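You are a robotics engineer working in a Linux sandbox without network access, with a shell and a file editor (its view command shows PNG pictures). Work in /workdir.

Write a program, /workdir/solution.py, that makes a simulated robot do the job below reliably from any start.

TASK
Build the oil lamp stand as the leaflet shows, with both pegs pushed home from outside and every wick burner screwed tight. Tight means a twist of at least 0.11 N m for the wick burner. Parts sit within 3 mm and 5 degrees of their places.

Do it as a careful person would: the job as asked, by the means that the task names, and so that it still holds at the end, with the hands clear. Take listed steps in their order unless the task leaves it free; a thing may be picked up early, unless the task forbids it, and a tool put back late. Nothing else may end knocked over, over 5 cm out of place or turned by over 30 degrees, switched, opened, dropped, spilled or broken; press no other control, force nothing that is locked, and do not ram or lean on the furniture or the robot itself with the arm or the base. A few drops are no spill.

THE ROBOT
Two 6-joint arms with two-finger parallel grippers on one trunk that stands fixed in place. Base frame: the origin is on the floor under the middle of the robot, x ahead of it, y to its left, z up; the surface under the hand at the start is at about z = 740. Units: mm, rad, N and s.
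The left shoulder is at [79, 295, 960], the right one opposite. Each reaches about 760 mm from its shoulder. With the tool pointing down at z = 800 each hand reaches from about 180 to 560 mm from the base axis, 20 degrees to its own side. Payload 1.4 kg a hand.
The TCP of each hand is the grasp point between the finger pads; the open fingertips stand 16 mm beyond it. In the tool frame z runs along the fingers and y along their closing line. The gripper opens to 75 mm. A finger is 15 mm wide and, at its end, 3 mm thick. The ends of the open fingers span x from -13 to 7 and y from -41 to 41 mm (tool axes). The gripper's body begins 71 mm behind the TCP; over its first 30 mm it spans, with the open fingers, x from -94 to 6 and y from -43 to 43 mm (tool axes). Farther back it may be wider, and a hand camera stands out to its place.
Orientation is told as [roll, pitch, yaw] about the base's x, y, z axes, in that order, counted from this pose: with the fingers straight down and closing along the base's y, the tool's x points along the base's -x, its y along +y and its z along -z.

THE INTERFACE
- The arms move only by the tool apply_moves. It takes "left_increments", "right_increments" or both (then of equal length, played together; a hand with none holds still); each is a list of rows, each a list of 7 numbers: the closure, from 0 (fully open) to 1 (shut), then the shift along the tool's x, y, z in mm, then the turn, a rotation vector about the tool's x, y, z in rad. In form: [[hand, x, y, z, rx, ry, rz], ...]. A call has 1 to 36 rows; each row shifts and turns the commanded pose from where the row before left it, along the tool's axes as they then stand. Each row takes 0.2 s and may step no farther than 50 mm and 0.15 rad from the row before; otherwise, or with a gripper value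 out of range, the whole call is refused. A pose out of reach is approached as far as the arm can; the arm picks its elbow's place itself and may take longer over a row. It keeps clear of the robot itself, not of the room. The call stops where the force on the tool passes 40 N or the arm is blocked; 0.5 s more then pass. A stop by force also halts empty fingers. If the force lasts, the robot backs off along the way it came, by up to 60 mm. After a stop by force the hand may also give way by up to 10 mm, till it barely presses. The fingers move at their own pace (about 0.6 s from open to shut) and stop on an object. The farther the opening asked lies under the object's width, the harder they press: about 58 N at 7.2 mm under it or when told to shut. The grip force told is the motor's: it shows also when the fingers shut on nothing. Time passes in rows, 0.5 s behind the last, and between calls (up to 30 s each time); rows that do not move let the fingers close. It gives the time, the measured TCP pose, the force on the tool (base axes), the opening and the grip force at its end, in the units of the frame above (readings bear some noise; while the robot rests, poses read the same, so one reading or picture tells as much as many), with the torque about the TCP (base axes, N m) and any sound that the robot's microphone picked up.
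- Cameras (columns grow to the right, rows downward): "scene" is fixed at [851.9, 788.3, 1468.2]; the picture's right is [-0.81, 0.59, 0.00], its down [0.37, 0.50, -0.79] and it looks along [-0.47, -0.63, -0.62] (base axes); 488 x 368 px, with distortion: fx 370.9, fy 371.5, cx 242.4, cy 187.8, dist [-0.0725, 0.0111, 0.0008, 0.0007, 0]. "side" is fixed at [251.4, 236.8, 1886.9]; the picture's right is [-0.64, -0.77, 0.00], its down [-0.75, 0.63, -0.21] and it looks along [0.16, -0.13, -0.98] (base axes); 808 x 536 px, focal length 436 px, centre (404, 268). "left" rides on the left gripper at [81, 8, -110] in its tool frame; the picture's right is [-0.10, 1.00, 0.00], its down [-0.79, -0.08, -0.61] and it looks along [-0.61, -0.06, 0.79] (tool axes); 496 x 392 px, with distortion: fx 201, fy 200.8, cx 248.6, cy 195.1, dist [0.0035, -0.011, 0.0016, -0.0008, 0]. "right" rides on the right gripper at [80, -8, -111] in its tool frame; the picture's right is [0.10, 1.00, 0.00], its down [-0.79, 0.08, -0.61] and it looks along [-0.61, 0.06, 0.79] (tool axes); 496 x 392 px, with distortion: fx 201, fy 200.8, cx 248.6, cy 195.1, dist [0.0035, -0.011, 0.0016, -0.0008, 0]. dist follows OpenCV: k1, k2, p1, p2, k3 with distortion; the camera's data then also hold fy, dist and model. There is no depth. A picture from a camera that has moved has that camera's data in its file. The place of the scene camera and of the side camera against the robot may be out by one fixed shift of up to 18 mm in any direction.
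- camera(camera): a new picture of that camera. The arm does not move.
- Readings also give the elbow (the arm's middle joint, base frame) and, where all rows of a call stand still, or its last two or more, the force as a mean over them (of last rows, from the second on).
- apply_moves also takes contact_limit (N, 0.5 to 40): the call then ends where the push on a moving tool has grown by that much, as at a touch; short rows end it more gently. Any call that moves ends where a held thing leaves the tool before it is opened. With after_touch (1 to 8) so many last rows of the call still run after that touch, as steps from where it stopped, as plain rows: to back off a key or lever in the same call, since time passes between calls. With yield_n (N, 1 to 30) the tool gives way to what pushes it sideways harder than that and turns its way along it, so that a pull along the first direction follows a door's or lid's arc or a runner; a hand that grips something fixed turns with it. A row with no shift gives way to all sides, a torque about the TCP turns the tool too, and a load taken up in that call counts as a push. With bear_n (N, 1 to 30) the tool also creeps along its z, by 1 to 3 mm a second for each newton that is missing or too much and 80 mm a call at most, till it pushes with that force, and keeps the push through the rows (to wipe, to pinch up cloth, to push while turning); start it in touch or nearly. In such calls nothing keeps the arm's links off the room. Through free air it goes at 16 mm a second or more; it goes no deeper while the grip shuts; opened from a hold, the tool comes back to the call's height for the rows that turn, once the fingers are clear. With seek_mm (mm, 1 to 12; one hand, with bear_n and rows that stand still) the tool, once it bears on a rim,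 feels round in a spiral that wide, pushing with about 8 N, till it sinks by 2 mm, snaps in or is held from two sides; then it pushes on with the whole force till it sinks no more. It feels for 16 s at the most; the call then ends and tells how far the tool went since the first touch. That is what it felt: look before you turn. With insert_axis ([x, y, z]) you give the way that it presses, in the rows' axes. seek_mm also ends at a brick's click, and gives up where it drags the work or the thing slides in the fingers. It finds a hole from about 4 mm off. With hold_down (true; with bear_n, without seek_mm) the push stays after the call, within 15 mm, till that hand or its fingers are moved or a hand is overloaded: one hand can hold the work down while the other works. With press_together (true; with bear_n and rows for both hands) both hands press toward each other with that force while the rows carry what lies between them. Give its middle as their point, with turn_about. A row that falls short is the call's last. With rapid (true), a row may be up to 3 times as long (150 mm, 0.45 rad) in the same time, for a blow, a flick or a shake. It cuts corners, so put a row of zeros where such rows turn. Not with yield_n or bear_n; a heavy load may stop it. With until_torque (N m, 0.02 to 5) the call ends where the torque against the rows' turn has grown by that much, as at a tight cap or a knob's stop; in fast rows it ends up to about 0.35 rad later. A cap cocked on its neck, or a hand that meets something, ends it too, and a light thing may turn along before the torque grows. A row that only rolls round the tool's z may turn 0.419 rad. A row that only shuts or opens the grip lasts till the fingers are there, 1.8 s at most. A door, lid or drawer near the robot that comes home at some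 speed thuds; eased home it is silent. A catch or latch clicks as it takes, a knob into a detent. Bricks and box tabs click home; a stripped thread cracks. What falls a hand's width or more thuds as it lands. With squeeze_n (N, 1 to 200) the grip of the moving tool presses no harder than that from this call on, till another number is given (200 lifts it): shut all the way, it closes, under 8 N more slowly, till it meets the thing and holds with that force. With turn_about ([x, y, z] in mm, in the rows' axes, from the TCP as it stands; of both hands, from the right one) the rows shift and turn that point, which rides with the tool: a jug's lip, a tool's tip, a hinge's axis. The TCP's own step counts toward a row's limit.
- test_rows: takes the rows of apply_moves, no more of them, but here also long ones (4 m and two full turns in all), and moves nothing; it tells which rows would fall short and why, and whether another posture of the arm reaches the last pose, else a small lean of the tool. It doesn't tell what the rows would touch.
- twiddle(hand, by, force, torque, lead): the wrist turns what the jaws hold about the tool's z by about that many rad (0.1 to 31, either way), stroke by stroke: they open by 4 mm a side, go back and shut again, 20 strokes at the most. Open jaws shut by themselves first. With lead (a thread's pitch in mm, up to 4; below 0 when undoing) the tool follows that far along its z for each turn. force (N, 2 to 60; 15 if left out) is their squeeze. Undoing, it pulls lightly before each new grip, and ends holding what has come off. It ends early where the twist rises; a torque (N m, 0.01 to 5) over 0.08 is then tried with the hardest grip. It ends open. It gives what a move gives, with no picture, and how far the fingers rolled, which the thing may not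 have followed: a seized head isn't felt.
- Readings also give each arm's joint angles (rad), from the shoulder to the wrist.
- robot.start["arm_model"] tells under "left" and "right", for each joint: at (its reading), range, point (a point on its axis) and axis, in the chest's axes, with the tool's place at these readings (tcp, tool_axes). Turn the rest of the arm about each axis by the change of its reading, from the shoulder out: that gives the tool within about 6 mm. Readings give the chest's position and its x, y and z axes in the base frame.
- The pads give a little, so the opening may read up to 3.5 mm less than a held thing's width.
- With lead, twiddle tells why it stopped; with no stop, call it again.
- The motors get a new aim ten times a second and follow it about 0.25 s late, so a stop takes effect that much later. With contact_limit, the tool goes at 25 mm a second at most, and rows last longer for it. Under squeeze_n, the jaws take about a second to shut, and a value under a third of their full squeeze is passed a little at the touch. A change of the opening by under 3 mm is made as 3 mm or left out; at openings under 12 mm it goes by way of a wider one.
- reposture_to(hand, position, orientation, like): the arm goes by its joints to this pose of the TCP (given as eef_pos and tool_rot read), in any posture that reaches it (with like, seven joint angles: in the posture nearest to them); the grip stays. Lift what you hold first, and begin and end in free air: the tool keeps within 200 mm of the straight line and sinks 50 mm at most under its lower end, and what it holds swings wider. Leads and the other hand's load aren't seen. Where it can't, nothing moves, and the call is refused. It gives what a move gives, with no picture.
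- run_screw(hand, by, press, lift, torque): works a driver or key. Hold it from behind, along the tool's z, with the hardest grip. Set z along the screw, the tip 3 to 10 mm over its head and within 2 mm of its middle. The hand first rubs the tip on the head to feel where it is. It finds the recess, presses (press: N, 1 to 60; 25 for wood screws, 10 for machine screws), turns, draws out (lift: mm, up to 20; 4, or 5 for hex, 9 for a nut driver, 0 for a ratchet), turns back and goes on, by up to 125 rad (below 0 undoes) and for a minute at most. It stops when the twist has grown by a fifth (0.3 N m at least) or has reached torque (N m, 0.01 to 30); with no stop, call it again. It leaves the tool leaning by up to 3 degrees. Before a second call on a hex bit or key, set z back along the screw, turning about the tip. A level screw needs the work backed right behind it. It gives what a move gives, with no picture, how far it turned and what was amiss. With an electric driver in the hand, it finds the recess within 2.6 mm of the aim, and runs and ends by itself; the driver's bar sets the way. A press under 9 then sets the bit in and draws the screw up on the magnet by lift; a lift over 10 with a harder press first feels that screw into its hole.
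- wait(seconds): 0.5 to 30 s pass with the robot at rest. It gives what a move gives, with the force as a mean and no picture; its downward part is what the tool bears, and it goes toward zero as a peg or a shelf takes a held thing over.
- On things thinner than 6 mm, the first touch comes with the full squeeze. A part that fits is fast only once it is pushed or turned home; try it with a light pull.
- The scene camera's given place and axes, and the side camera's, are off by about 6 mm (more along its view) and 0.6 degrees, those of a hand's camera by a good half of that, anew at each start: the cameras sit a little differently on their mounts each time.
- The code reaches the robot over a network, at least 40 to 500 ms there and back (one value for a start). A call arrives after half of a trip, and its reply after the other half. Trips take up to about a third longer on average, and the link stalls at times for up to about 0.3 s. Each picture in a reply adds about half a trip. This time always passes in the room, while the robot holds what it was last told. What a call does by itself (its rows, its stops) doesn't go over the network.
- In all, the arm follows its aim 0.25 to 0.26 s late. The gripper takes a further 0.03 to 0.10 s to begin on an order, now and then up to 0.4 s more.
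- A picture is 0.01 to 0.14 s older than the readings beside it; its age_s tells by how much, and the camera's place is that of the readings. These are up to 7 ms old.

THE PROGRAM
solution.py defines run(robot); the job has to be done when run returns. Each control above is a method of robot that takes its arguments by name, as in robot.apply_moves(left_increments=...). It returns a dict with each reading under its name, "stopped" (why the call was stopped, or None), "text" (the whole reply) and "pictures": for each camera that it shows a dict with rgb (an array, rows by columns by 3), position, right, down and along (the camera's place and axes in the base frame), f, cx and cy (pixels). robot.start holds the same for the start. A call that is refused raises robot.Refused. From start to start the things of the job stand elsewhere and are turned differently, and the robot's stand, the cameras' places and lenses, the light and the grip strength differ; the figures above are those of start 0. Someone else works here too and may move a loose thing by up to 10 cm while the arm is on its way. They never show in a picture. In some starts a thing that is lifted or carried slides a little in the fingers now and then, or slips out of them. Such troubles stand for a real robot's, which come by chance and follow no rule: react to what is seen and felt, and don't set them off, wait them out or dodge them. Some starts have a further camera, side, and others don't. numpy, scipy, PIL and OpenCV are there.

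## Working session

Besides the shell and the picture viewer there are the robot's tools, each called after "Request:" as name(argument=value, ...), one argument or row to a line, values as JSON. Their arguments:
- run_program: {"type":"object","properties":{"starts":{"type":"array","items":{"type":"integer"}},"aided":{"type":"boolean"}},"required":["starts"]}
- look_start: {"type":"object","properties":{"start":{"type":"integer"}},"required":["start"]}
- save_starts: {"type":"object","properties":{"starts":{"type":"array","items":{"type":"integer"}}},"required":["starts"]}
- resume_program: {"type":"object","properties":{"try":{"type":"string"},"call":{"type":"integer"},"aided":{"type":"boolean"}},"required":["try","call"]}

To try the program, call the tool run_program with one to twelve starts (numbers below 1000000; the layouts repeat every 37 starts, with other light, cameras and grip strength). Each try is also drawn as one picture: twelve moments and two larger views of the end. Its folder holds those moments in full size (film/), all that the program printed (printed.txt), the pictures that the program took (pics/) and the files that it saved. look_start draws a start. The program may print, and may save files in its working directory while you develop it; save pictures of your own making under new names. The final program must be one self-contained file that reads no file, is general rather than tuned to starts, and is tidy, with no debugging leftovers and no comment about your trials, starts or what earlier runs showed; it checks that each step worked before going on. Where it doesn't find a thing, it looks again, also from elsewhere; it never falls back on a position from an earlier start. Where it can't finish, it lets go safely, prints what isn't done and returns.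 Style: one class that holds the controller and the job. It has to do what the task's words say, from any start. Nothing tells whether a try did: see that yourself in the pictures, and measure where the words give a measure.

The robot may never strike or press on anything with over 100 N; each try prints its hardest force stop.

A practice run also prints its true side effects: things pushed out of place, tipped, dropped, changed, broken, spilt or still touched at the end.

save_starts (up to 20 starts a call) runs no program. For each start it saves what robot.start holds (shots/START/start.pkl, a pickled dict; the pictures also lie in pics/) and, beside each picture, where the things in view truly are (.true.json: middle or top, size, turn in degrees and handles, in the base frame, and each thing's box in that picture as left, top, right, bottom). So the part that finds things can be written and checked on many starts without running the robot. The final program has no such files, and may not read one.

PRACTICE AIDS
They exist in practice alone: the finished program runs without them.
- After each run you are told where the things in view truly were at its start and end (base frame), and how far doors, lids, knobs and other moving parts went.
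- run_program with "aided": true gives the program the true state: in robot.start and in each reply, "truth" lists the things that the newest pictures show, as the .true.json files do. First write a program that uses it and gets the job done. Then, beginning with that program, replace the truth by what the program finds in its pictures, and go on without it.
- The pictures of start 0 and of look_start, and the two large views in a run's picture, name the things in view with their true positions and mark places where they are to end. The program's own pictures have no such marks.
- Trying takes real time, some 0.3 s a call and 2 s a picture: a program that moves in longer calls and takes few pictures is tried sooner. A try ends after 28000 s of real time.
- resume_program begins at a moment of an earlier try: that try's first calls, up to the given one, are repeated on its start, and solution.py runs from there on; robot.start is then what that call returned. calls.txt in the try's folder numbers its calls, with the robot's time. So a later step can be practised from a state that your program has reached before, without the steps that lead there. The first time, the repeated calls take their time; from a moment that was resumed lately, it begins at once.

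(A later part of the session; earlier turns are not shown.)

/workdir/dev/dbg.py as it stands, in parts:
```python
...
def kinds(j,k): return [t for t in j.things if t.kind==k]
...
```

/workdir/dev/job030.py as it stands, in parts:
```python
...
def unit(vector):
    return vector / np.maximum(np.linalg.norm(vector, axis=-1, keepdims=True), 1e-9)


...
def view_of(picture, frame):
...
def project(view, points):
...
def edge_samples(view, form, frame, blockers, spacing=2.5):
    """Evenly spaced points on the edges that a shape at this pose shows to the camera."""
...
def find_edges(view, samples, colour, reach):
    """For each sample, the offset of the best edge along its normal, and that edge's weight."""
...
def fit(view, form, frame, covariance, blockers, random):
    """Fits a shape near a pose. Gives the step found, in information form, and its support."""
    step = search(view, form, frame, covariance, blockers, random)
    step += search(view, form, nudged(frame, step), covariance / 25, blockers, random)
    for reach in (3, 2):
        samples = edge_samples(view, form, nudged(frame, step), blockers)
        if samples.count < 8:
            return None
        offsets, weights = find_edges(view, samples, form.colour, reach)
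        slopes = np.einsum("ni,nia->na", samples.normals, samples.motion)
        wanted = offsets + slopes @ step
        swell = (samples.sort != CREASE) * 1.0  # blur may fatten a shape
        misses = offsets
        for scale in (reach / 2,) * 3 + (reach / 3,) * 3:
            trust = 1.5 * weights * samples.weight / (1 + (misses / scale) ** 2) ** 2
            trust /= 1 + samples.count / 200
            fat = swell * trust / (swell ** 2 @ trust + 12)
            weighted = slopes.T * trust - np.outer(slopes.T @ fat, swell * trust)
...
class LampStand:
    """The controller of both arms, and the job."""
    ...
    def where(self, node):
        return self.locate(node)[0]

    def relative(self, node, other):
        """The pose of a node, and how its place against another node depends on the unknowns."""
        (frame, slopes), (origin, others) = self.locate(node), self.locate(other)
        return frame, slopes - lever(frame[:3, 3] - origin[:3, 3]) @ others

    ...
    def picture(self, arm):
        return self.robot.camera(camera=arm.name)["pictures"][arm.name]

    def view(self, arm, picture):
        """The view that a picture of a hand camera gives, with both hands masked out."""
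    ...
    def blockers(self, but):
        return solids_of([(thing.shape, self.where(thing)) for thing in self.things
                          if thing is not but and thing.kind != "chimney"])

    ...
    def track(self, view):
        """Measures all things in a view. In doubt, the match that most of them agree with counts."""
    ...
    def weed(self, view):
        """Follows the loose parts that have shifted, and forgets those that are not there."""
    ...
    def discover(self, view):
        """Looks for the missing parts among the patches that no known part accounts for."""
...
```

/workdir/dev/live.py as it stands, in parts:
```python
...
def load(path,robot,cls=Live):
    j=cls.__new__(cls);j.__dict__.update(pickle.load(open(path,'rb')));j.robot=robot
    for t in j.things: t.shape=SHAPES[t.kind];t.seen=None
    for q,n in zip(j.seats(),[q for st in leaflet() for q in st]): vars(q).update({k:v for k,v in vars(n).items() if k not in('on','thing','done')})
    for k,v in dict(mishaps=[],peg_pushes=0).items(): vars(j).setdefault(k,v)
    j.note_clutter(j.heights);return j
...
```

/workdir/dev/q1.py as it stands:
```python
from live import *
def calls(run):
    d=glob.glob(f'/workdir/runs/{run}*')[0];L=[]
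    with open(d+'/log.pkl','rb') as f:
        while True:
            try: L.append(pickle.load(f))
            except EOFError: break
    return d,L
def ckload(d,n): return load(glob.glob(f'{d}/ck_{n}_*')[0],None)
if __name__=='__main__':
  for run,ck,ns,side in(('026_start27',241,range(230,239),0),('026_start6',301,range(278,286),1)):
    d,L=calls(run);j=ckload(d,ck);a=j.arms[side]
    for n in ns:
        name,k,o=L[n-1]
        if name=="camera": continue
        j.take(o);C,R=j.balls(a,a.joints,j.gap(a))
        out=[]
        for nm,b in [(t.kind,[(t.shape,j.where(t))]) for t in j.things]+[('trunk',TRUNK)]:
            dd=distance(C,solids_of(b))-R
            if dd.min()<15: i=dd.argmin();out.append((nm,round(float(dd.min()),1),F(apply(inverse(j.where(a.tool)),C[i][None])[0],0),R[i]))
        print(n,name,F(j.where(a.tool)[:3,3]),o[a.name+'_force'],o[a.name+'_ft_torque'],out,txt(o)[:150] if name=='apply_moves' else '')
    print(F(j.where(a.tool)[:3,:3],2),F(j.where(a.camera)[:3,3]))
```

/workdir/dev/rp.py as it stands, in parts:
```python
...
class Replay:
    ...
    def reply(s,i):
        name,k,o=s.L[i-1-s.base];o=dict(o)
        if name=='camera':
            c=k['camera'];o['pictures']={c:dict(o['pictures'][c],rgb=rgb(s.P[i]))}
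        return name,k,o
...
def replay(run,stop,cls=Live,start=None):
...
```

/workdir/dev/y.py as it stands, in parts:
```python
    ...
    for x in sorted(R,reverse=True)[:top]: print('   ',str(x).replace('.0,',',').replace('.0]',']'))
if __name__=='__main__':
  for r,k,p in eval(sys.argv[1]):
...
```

View /workdir/v/m.png

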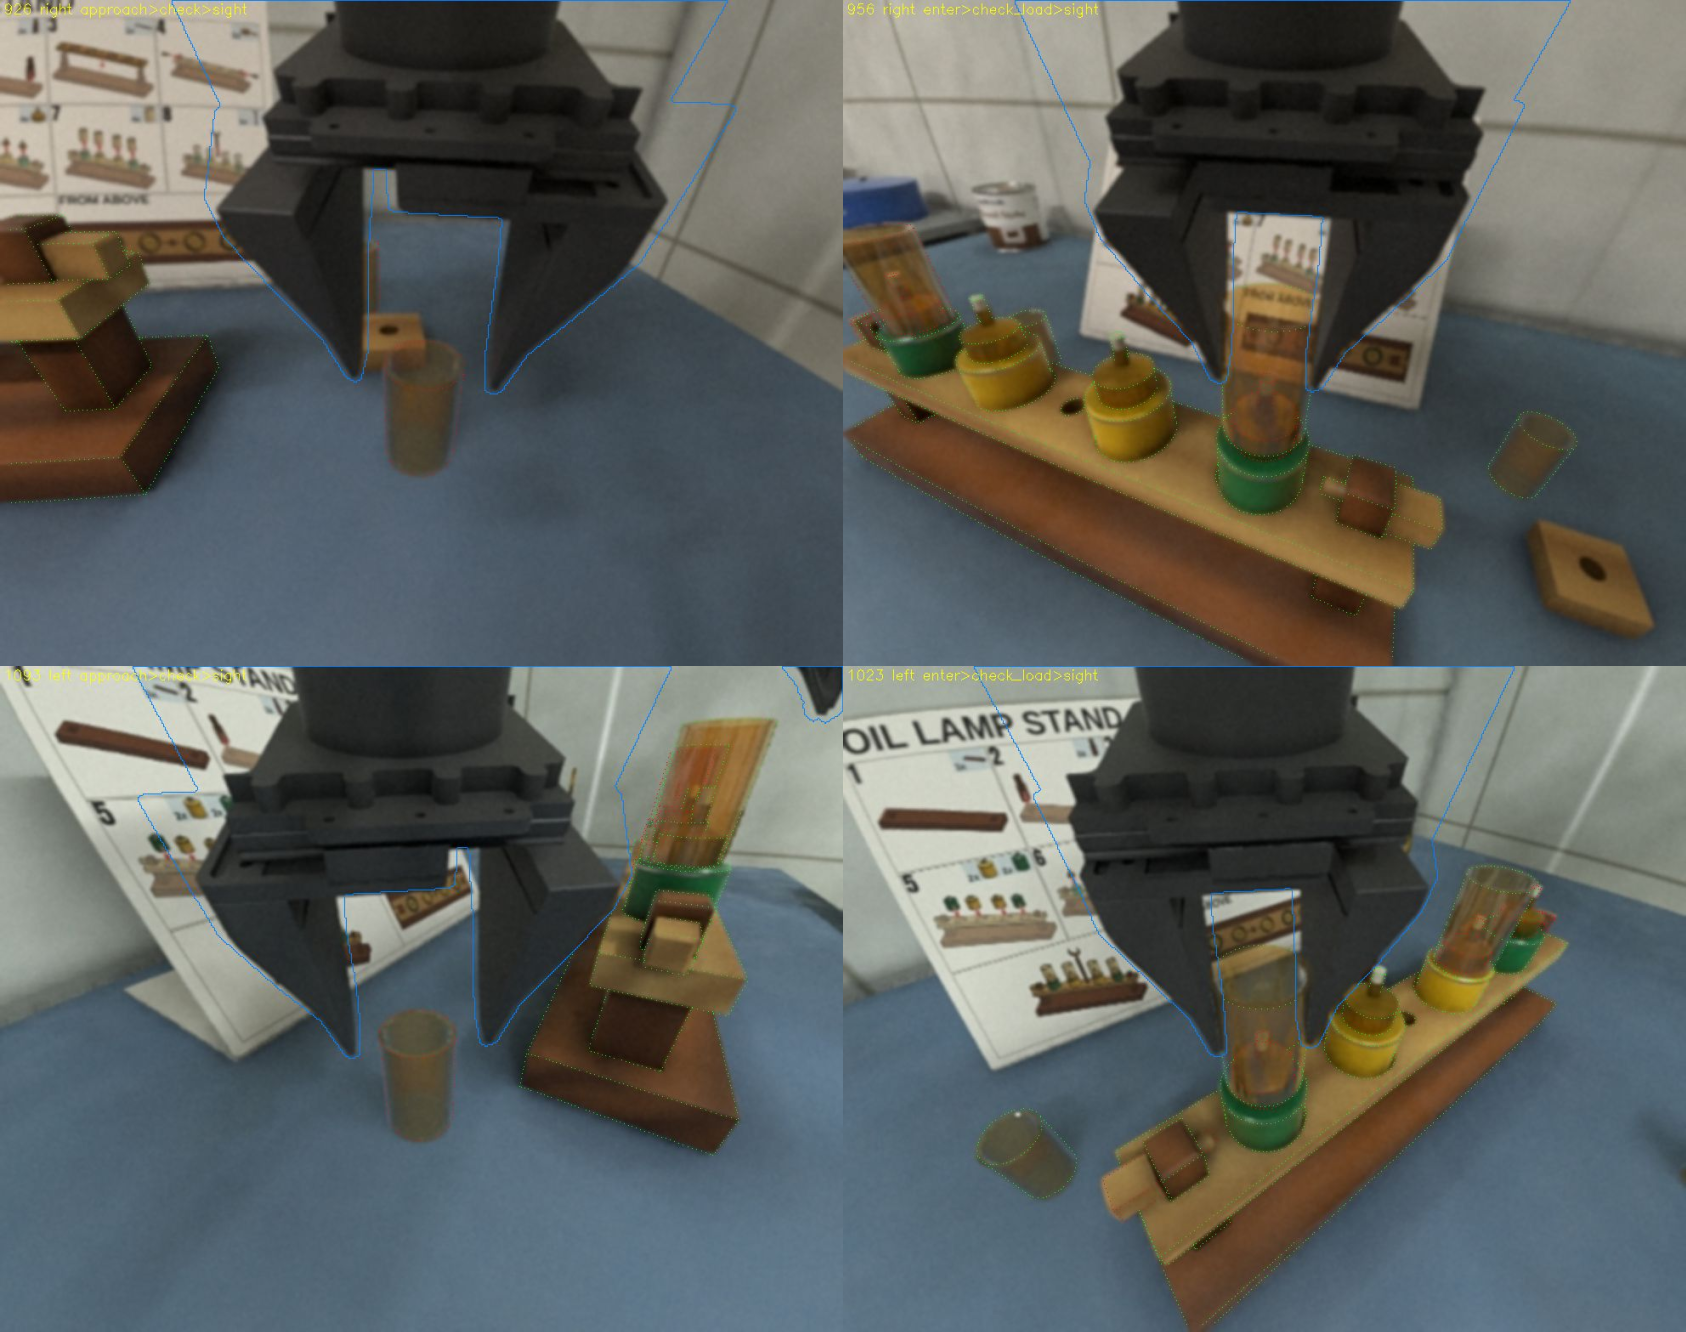

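```bash
cd /workdir && cat > /tmp/a.py <<'EOF'
from rp import *
T=[]
class L2(Live):
    def look(s,a,picture=None):
        pre={id(t):t for t in s.things}
        v=s.view(a,s.picture(a));s.track(v)
        if s.robot.i==s.robot.stop:
            t=max(kinds(s,'chimney'),key=lambda t:(t.seen.count if t.seen else 0)*(abs(project(v,s.where(t)[:3,3])[0]-250)<40))
            sm=edge_samples(v,t.shape,s.where(t),s.blockers(t));c=sm.pixels.mean(0).astype(int);x0,y0=c[0]-36,c[1]-50
            im=cv2.resize(rgb(s.robot.P[s.robot.i])[y0:y0+100,x0:x0+72,::-1],None,fx=4,fy=4,interpolation=cv2.INTER_CUBIC);im=(255*(im/255.)**.8).astype(np.uint8);o=im.copy()
            for u in sm.pixels: cv2.circle(o,tuple(((u-[x0,y0]+.5)*4-.5).round().astype(int)),1,(0,255,0),-1)
            T.append(np.vstack([im[::-1,::-1],o[::-1,::-1]]))
        v.found=v.amiss=0;s.weed(v);s.discover(v);return v
for r,n in(('030_start2',926),('030_start6',1093),('030_start2',948),('030_start2',956),('030_start6',1023),('030_start6',963)):
    replay(r,n,L2)
cv2.imwrite('/workdir/v/m.png',np.hstack(T))
EOF
./py /tmp/a.py 2>&1 | tail
```

```text
Setback: the chimney is not where it was
Setback: the chimney is not where it was
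```

View /workdir/v/m.png

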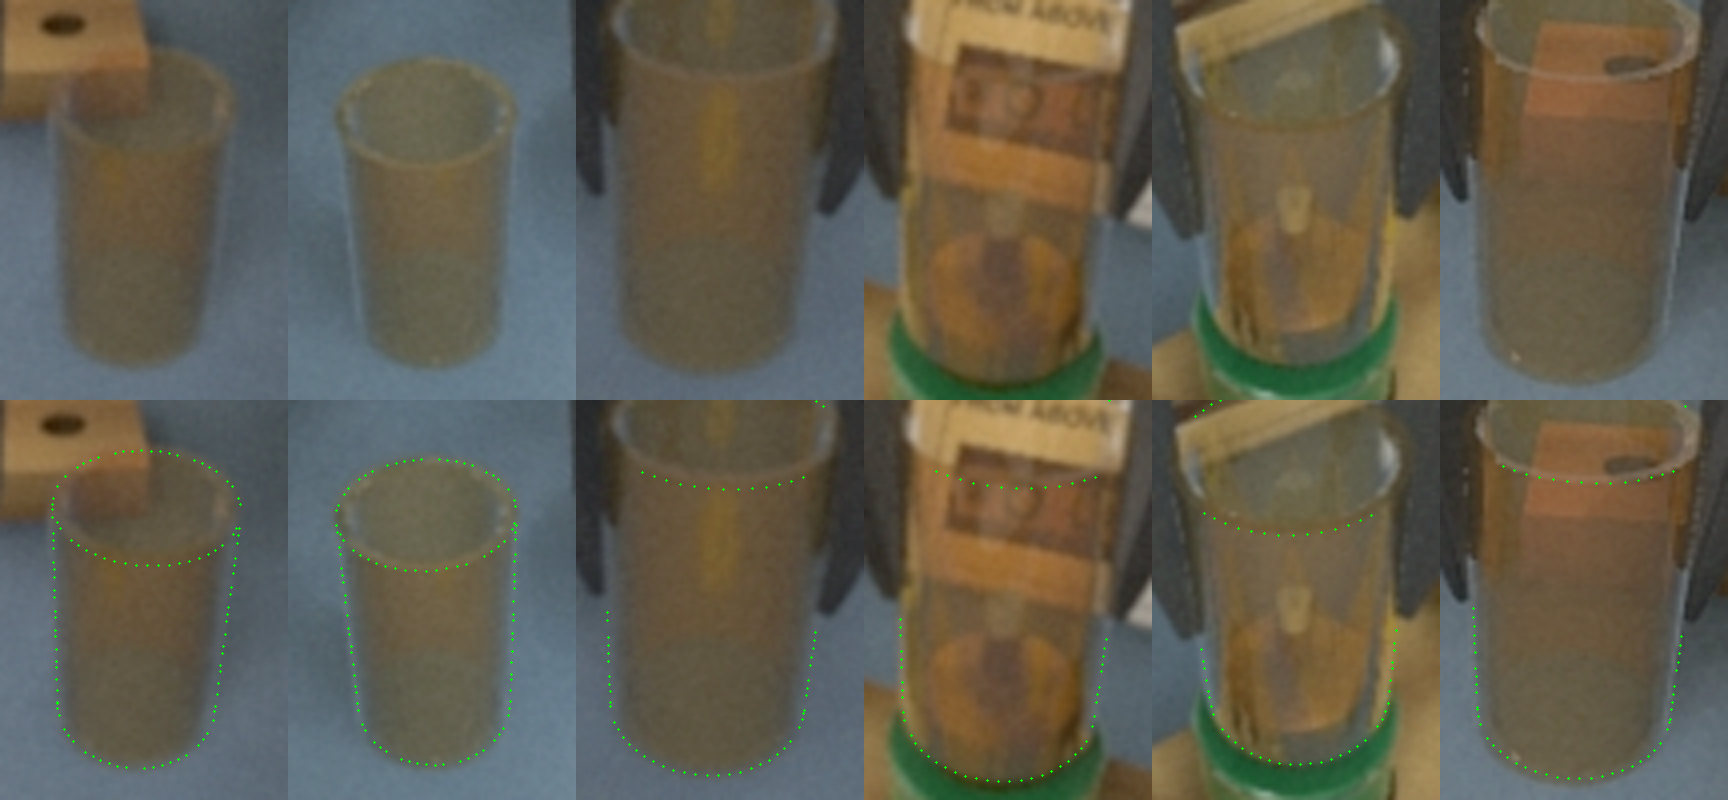

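```bash
cd /workdir && cat > /tmp/a.py <<'EOF'
from rp import *
OUT=[]
class L2(Live):
    def look(s,a,picture=None):
        v=LampStand.look(s,a,picture)
        for t in kinds(s,'chimney'):
            if t.parent is None and t.seen and t.seen.share>.8:
                fr,J=s.relative(t,a.camera)
                OUT.append((s.robot.P[s.robot.i],{k:x for k,x in s.robot.reply(s.robot.i)[2]['pictures'][a.name].items() if k!='rgb'},v.frame,v.table,np.packbits(v.covered),fr,J@s.covariance@J.T+MODEL_ERROR,s.blockers(t)))
        return v
for r,a,b in(('030_start2',40,140),('030_start2',890,1060),('030_start6',955,1200),('030_start27',40,140),('030_start15',650,770),('030_start27',1090,1200)):
    replay(r,b,L2,start=a)
pickle.dump(OUT,open('/workdir/v/glass.pkl','wb'));print(len(OUT))
EOF
time ./py /tmp/a.py 2>&1 | tail -3
cat > dev/g1.py <<'EOF'
from rp import *
O=pickle.load(open('/workdir/v/glass.pkl','rb'));R=[]
def views():
  for p,pic,vf,tab,cov,fr,C,bl in O:
    v=view_of(dict(pic,rgb=rgb(p)),vf);v.table=tab;v.covered=np.unpackbits(cov).reshape(392,496);yield v,fr,C,bl
if __name__=='__main__':
  for v,fr,C,bl in views():
    sm=edge_samples(v,SHAPES['chimney'],fr,bl);off,w=find_edges(v,sm,'glass',4);rng=np.linalg.norm(fr[:3,3]+31*Z-v.frame[:3,3])
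    px=np.linalg.norm(np.einsum('ni,nia->na',sm.normals,sm.motion)[:,:3],axis=1)
    h=-sm.motion[:,:,3:5].reshape(-1,4)@np.zeros(4)
    up=unit(sm.motion[:,:,2]);wall=np.abs((up*sm.normals).sum(1))<.15
    top=(up*sm.normals).sum(1)>.6;bot=(up*sm.normals).sum(1)<-.6
    m=lambda k:np.median((off/px)[k&(w>.15)]) if (k&(w>.15)).sum()>3 else np.nan
    R.append((rng,m(wall&(sm.sort==OUTLINE)),m(top&(sm.sort==OUTLINE)),m(bot&(sm.sort==OUTLINE)),m(sm.sort==CREASE),np.median(w[wall]) if wall.any() else np.nan))
  R=np.array(R)
  for lo,hi in((0,170),(170,220),(220,300),(300,400),(400,900)):
    k=(R[:,0]>lo)&(R[:,0]<=hi);print(lo,hi,k.sum(),'wall top bot crease w',np.nanmedian(R[k,1:],0),'sd',np.nanstd(R[k,1:],0))
EOF
./py dev/g1.py
```

```text
Setback: the hand does not get to the burner
Setback: the burner is not where it was
213
0 170 15 wall top bot crease w [-0.28  0.23  0.72 -0.04  0.6 ] sd [0.41 0.41 0.52 0.35 0.06]
170 220 21 wall top bot crease w [-0.64  0.28  0.97  0.03  0.6 ] sd [0.48 0.41 0.51 0.4  0.08]
220 300 50 wall top bot crease w [-0.86  0.28  0.91  0.09  0.61] sd [0.78 0.56 0.71 0.47 0.11]
300 400 62 wall top bot crease w [-1.16 -0.04  1.35  0.06  0.62] sd [0.61 0.57 0.66 0.75 0.06]
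400 900 65 wall top bot crease w [-0.92 -0.17  0.96  0.28  0.68] sd [0.62 1.39 1.46 2.12 0.06]
real	2m13.195s
user	2m12.176s
sys	0m0.460s
```

```bash
cd /workdir && ls && wc -l src/*.py && cat build.sh ed.py
```

```text
__pycache__
build.sh
crop.sh
dev
ed.py
kin0.py
m.sh
mont.py
pics
py
runs
shots
solution.py
src
st.py
start0
v
   473 src/a_geo.py
   303 src/b_see.py
   384 src/c_est.py
   228 src/d_mov.py
   345 src/e_grip.py
   416 src/f_job.py
  2149 total
#!/bin/sh
cd /workdir; cat src/[a-z]_*.py > dev/job.py
def ed(name,*pairs):
    import glob
    p=glob.glob(f'/workdir/src/{name}*.py')[0];s=open(p).read()
    for a,b in zip(pairs[::2],pairs[1::2]):
        if isinstance(a,tuple): i=s.index(a[0]);k=s.index(a[1],i+1);s=s[:i]+b+s[k:]
        else:
            assert s.count(a)==1,(s.count(a),a);s=s.replace(a,b)
    open(p,'w').write(s)
```

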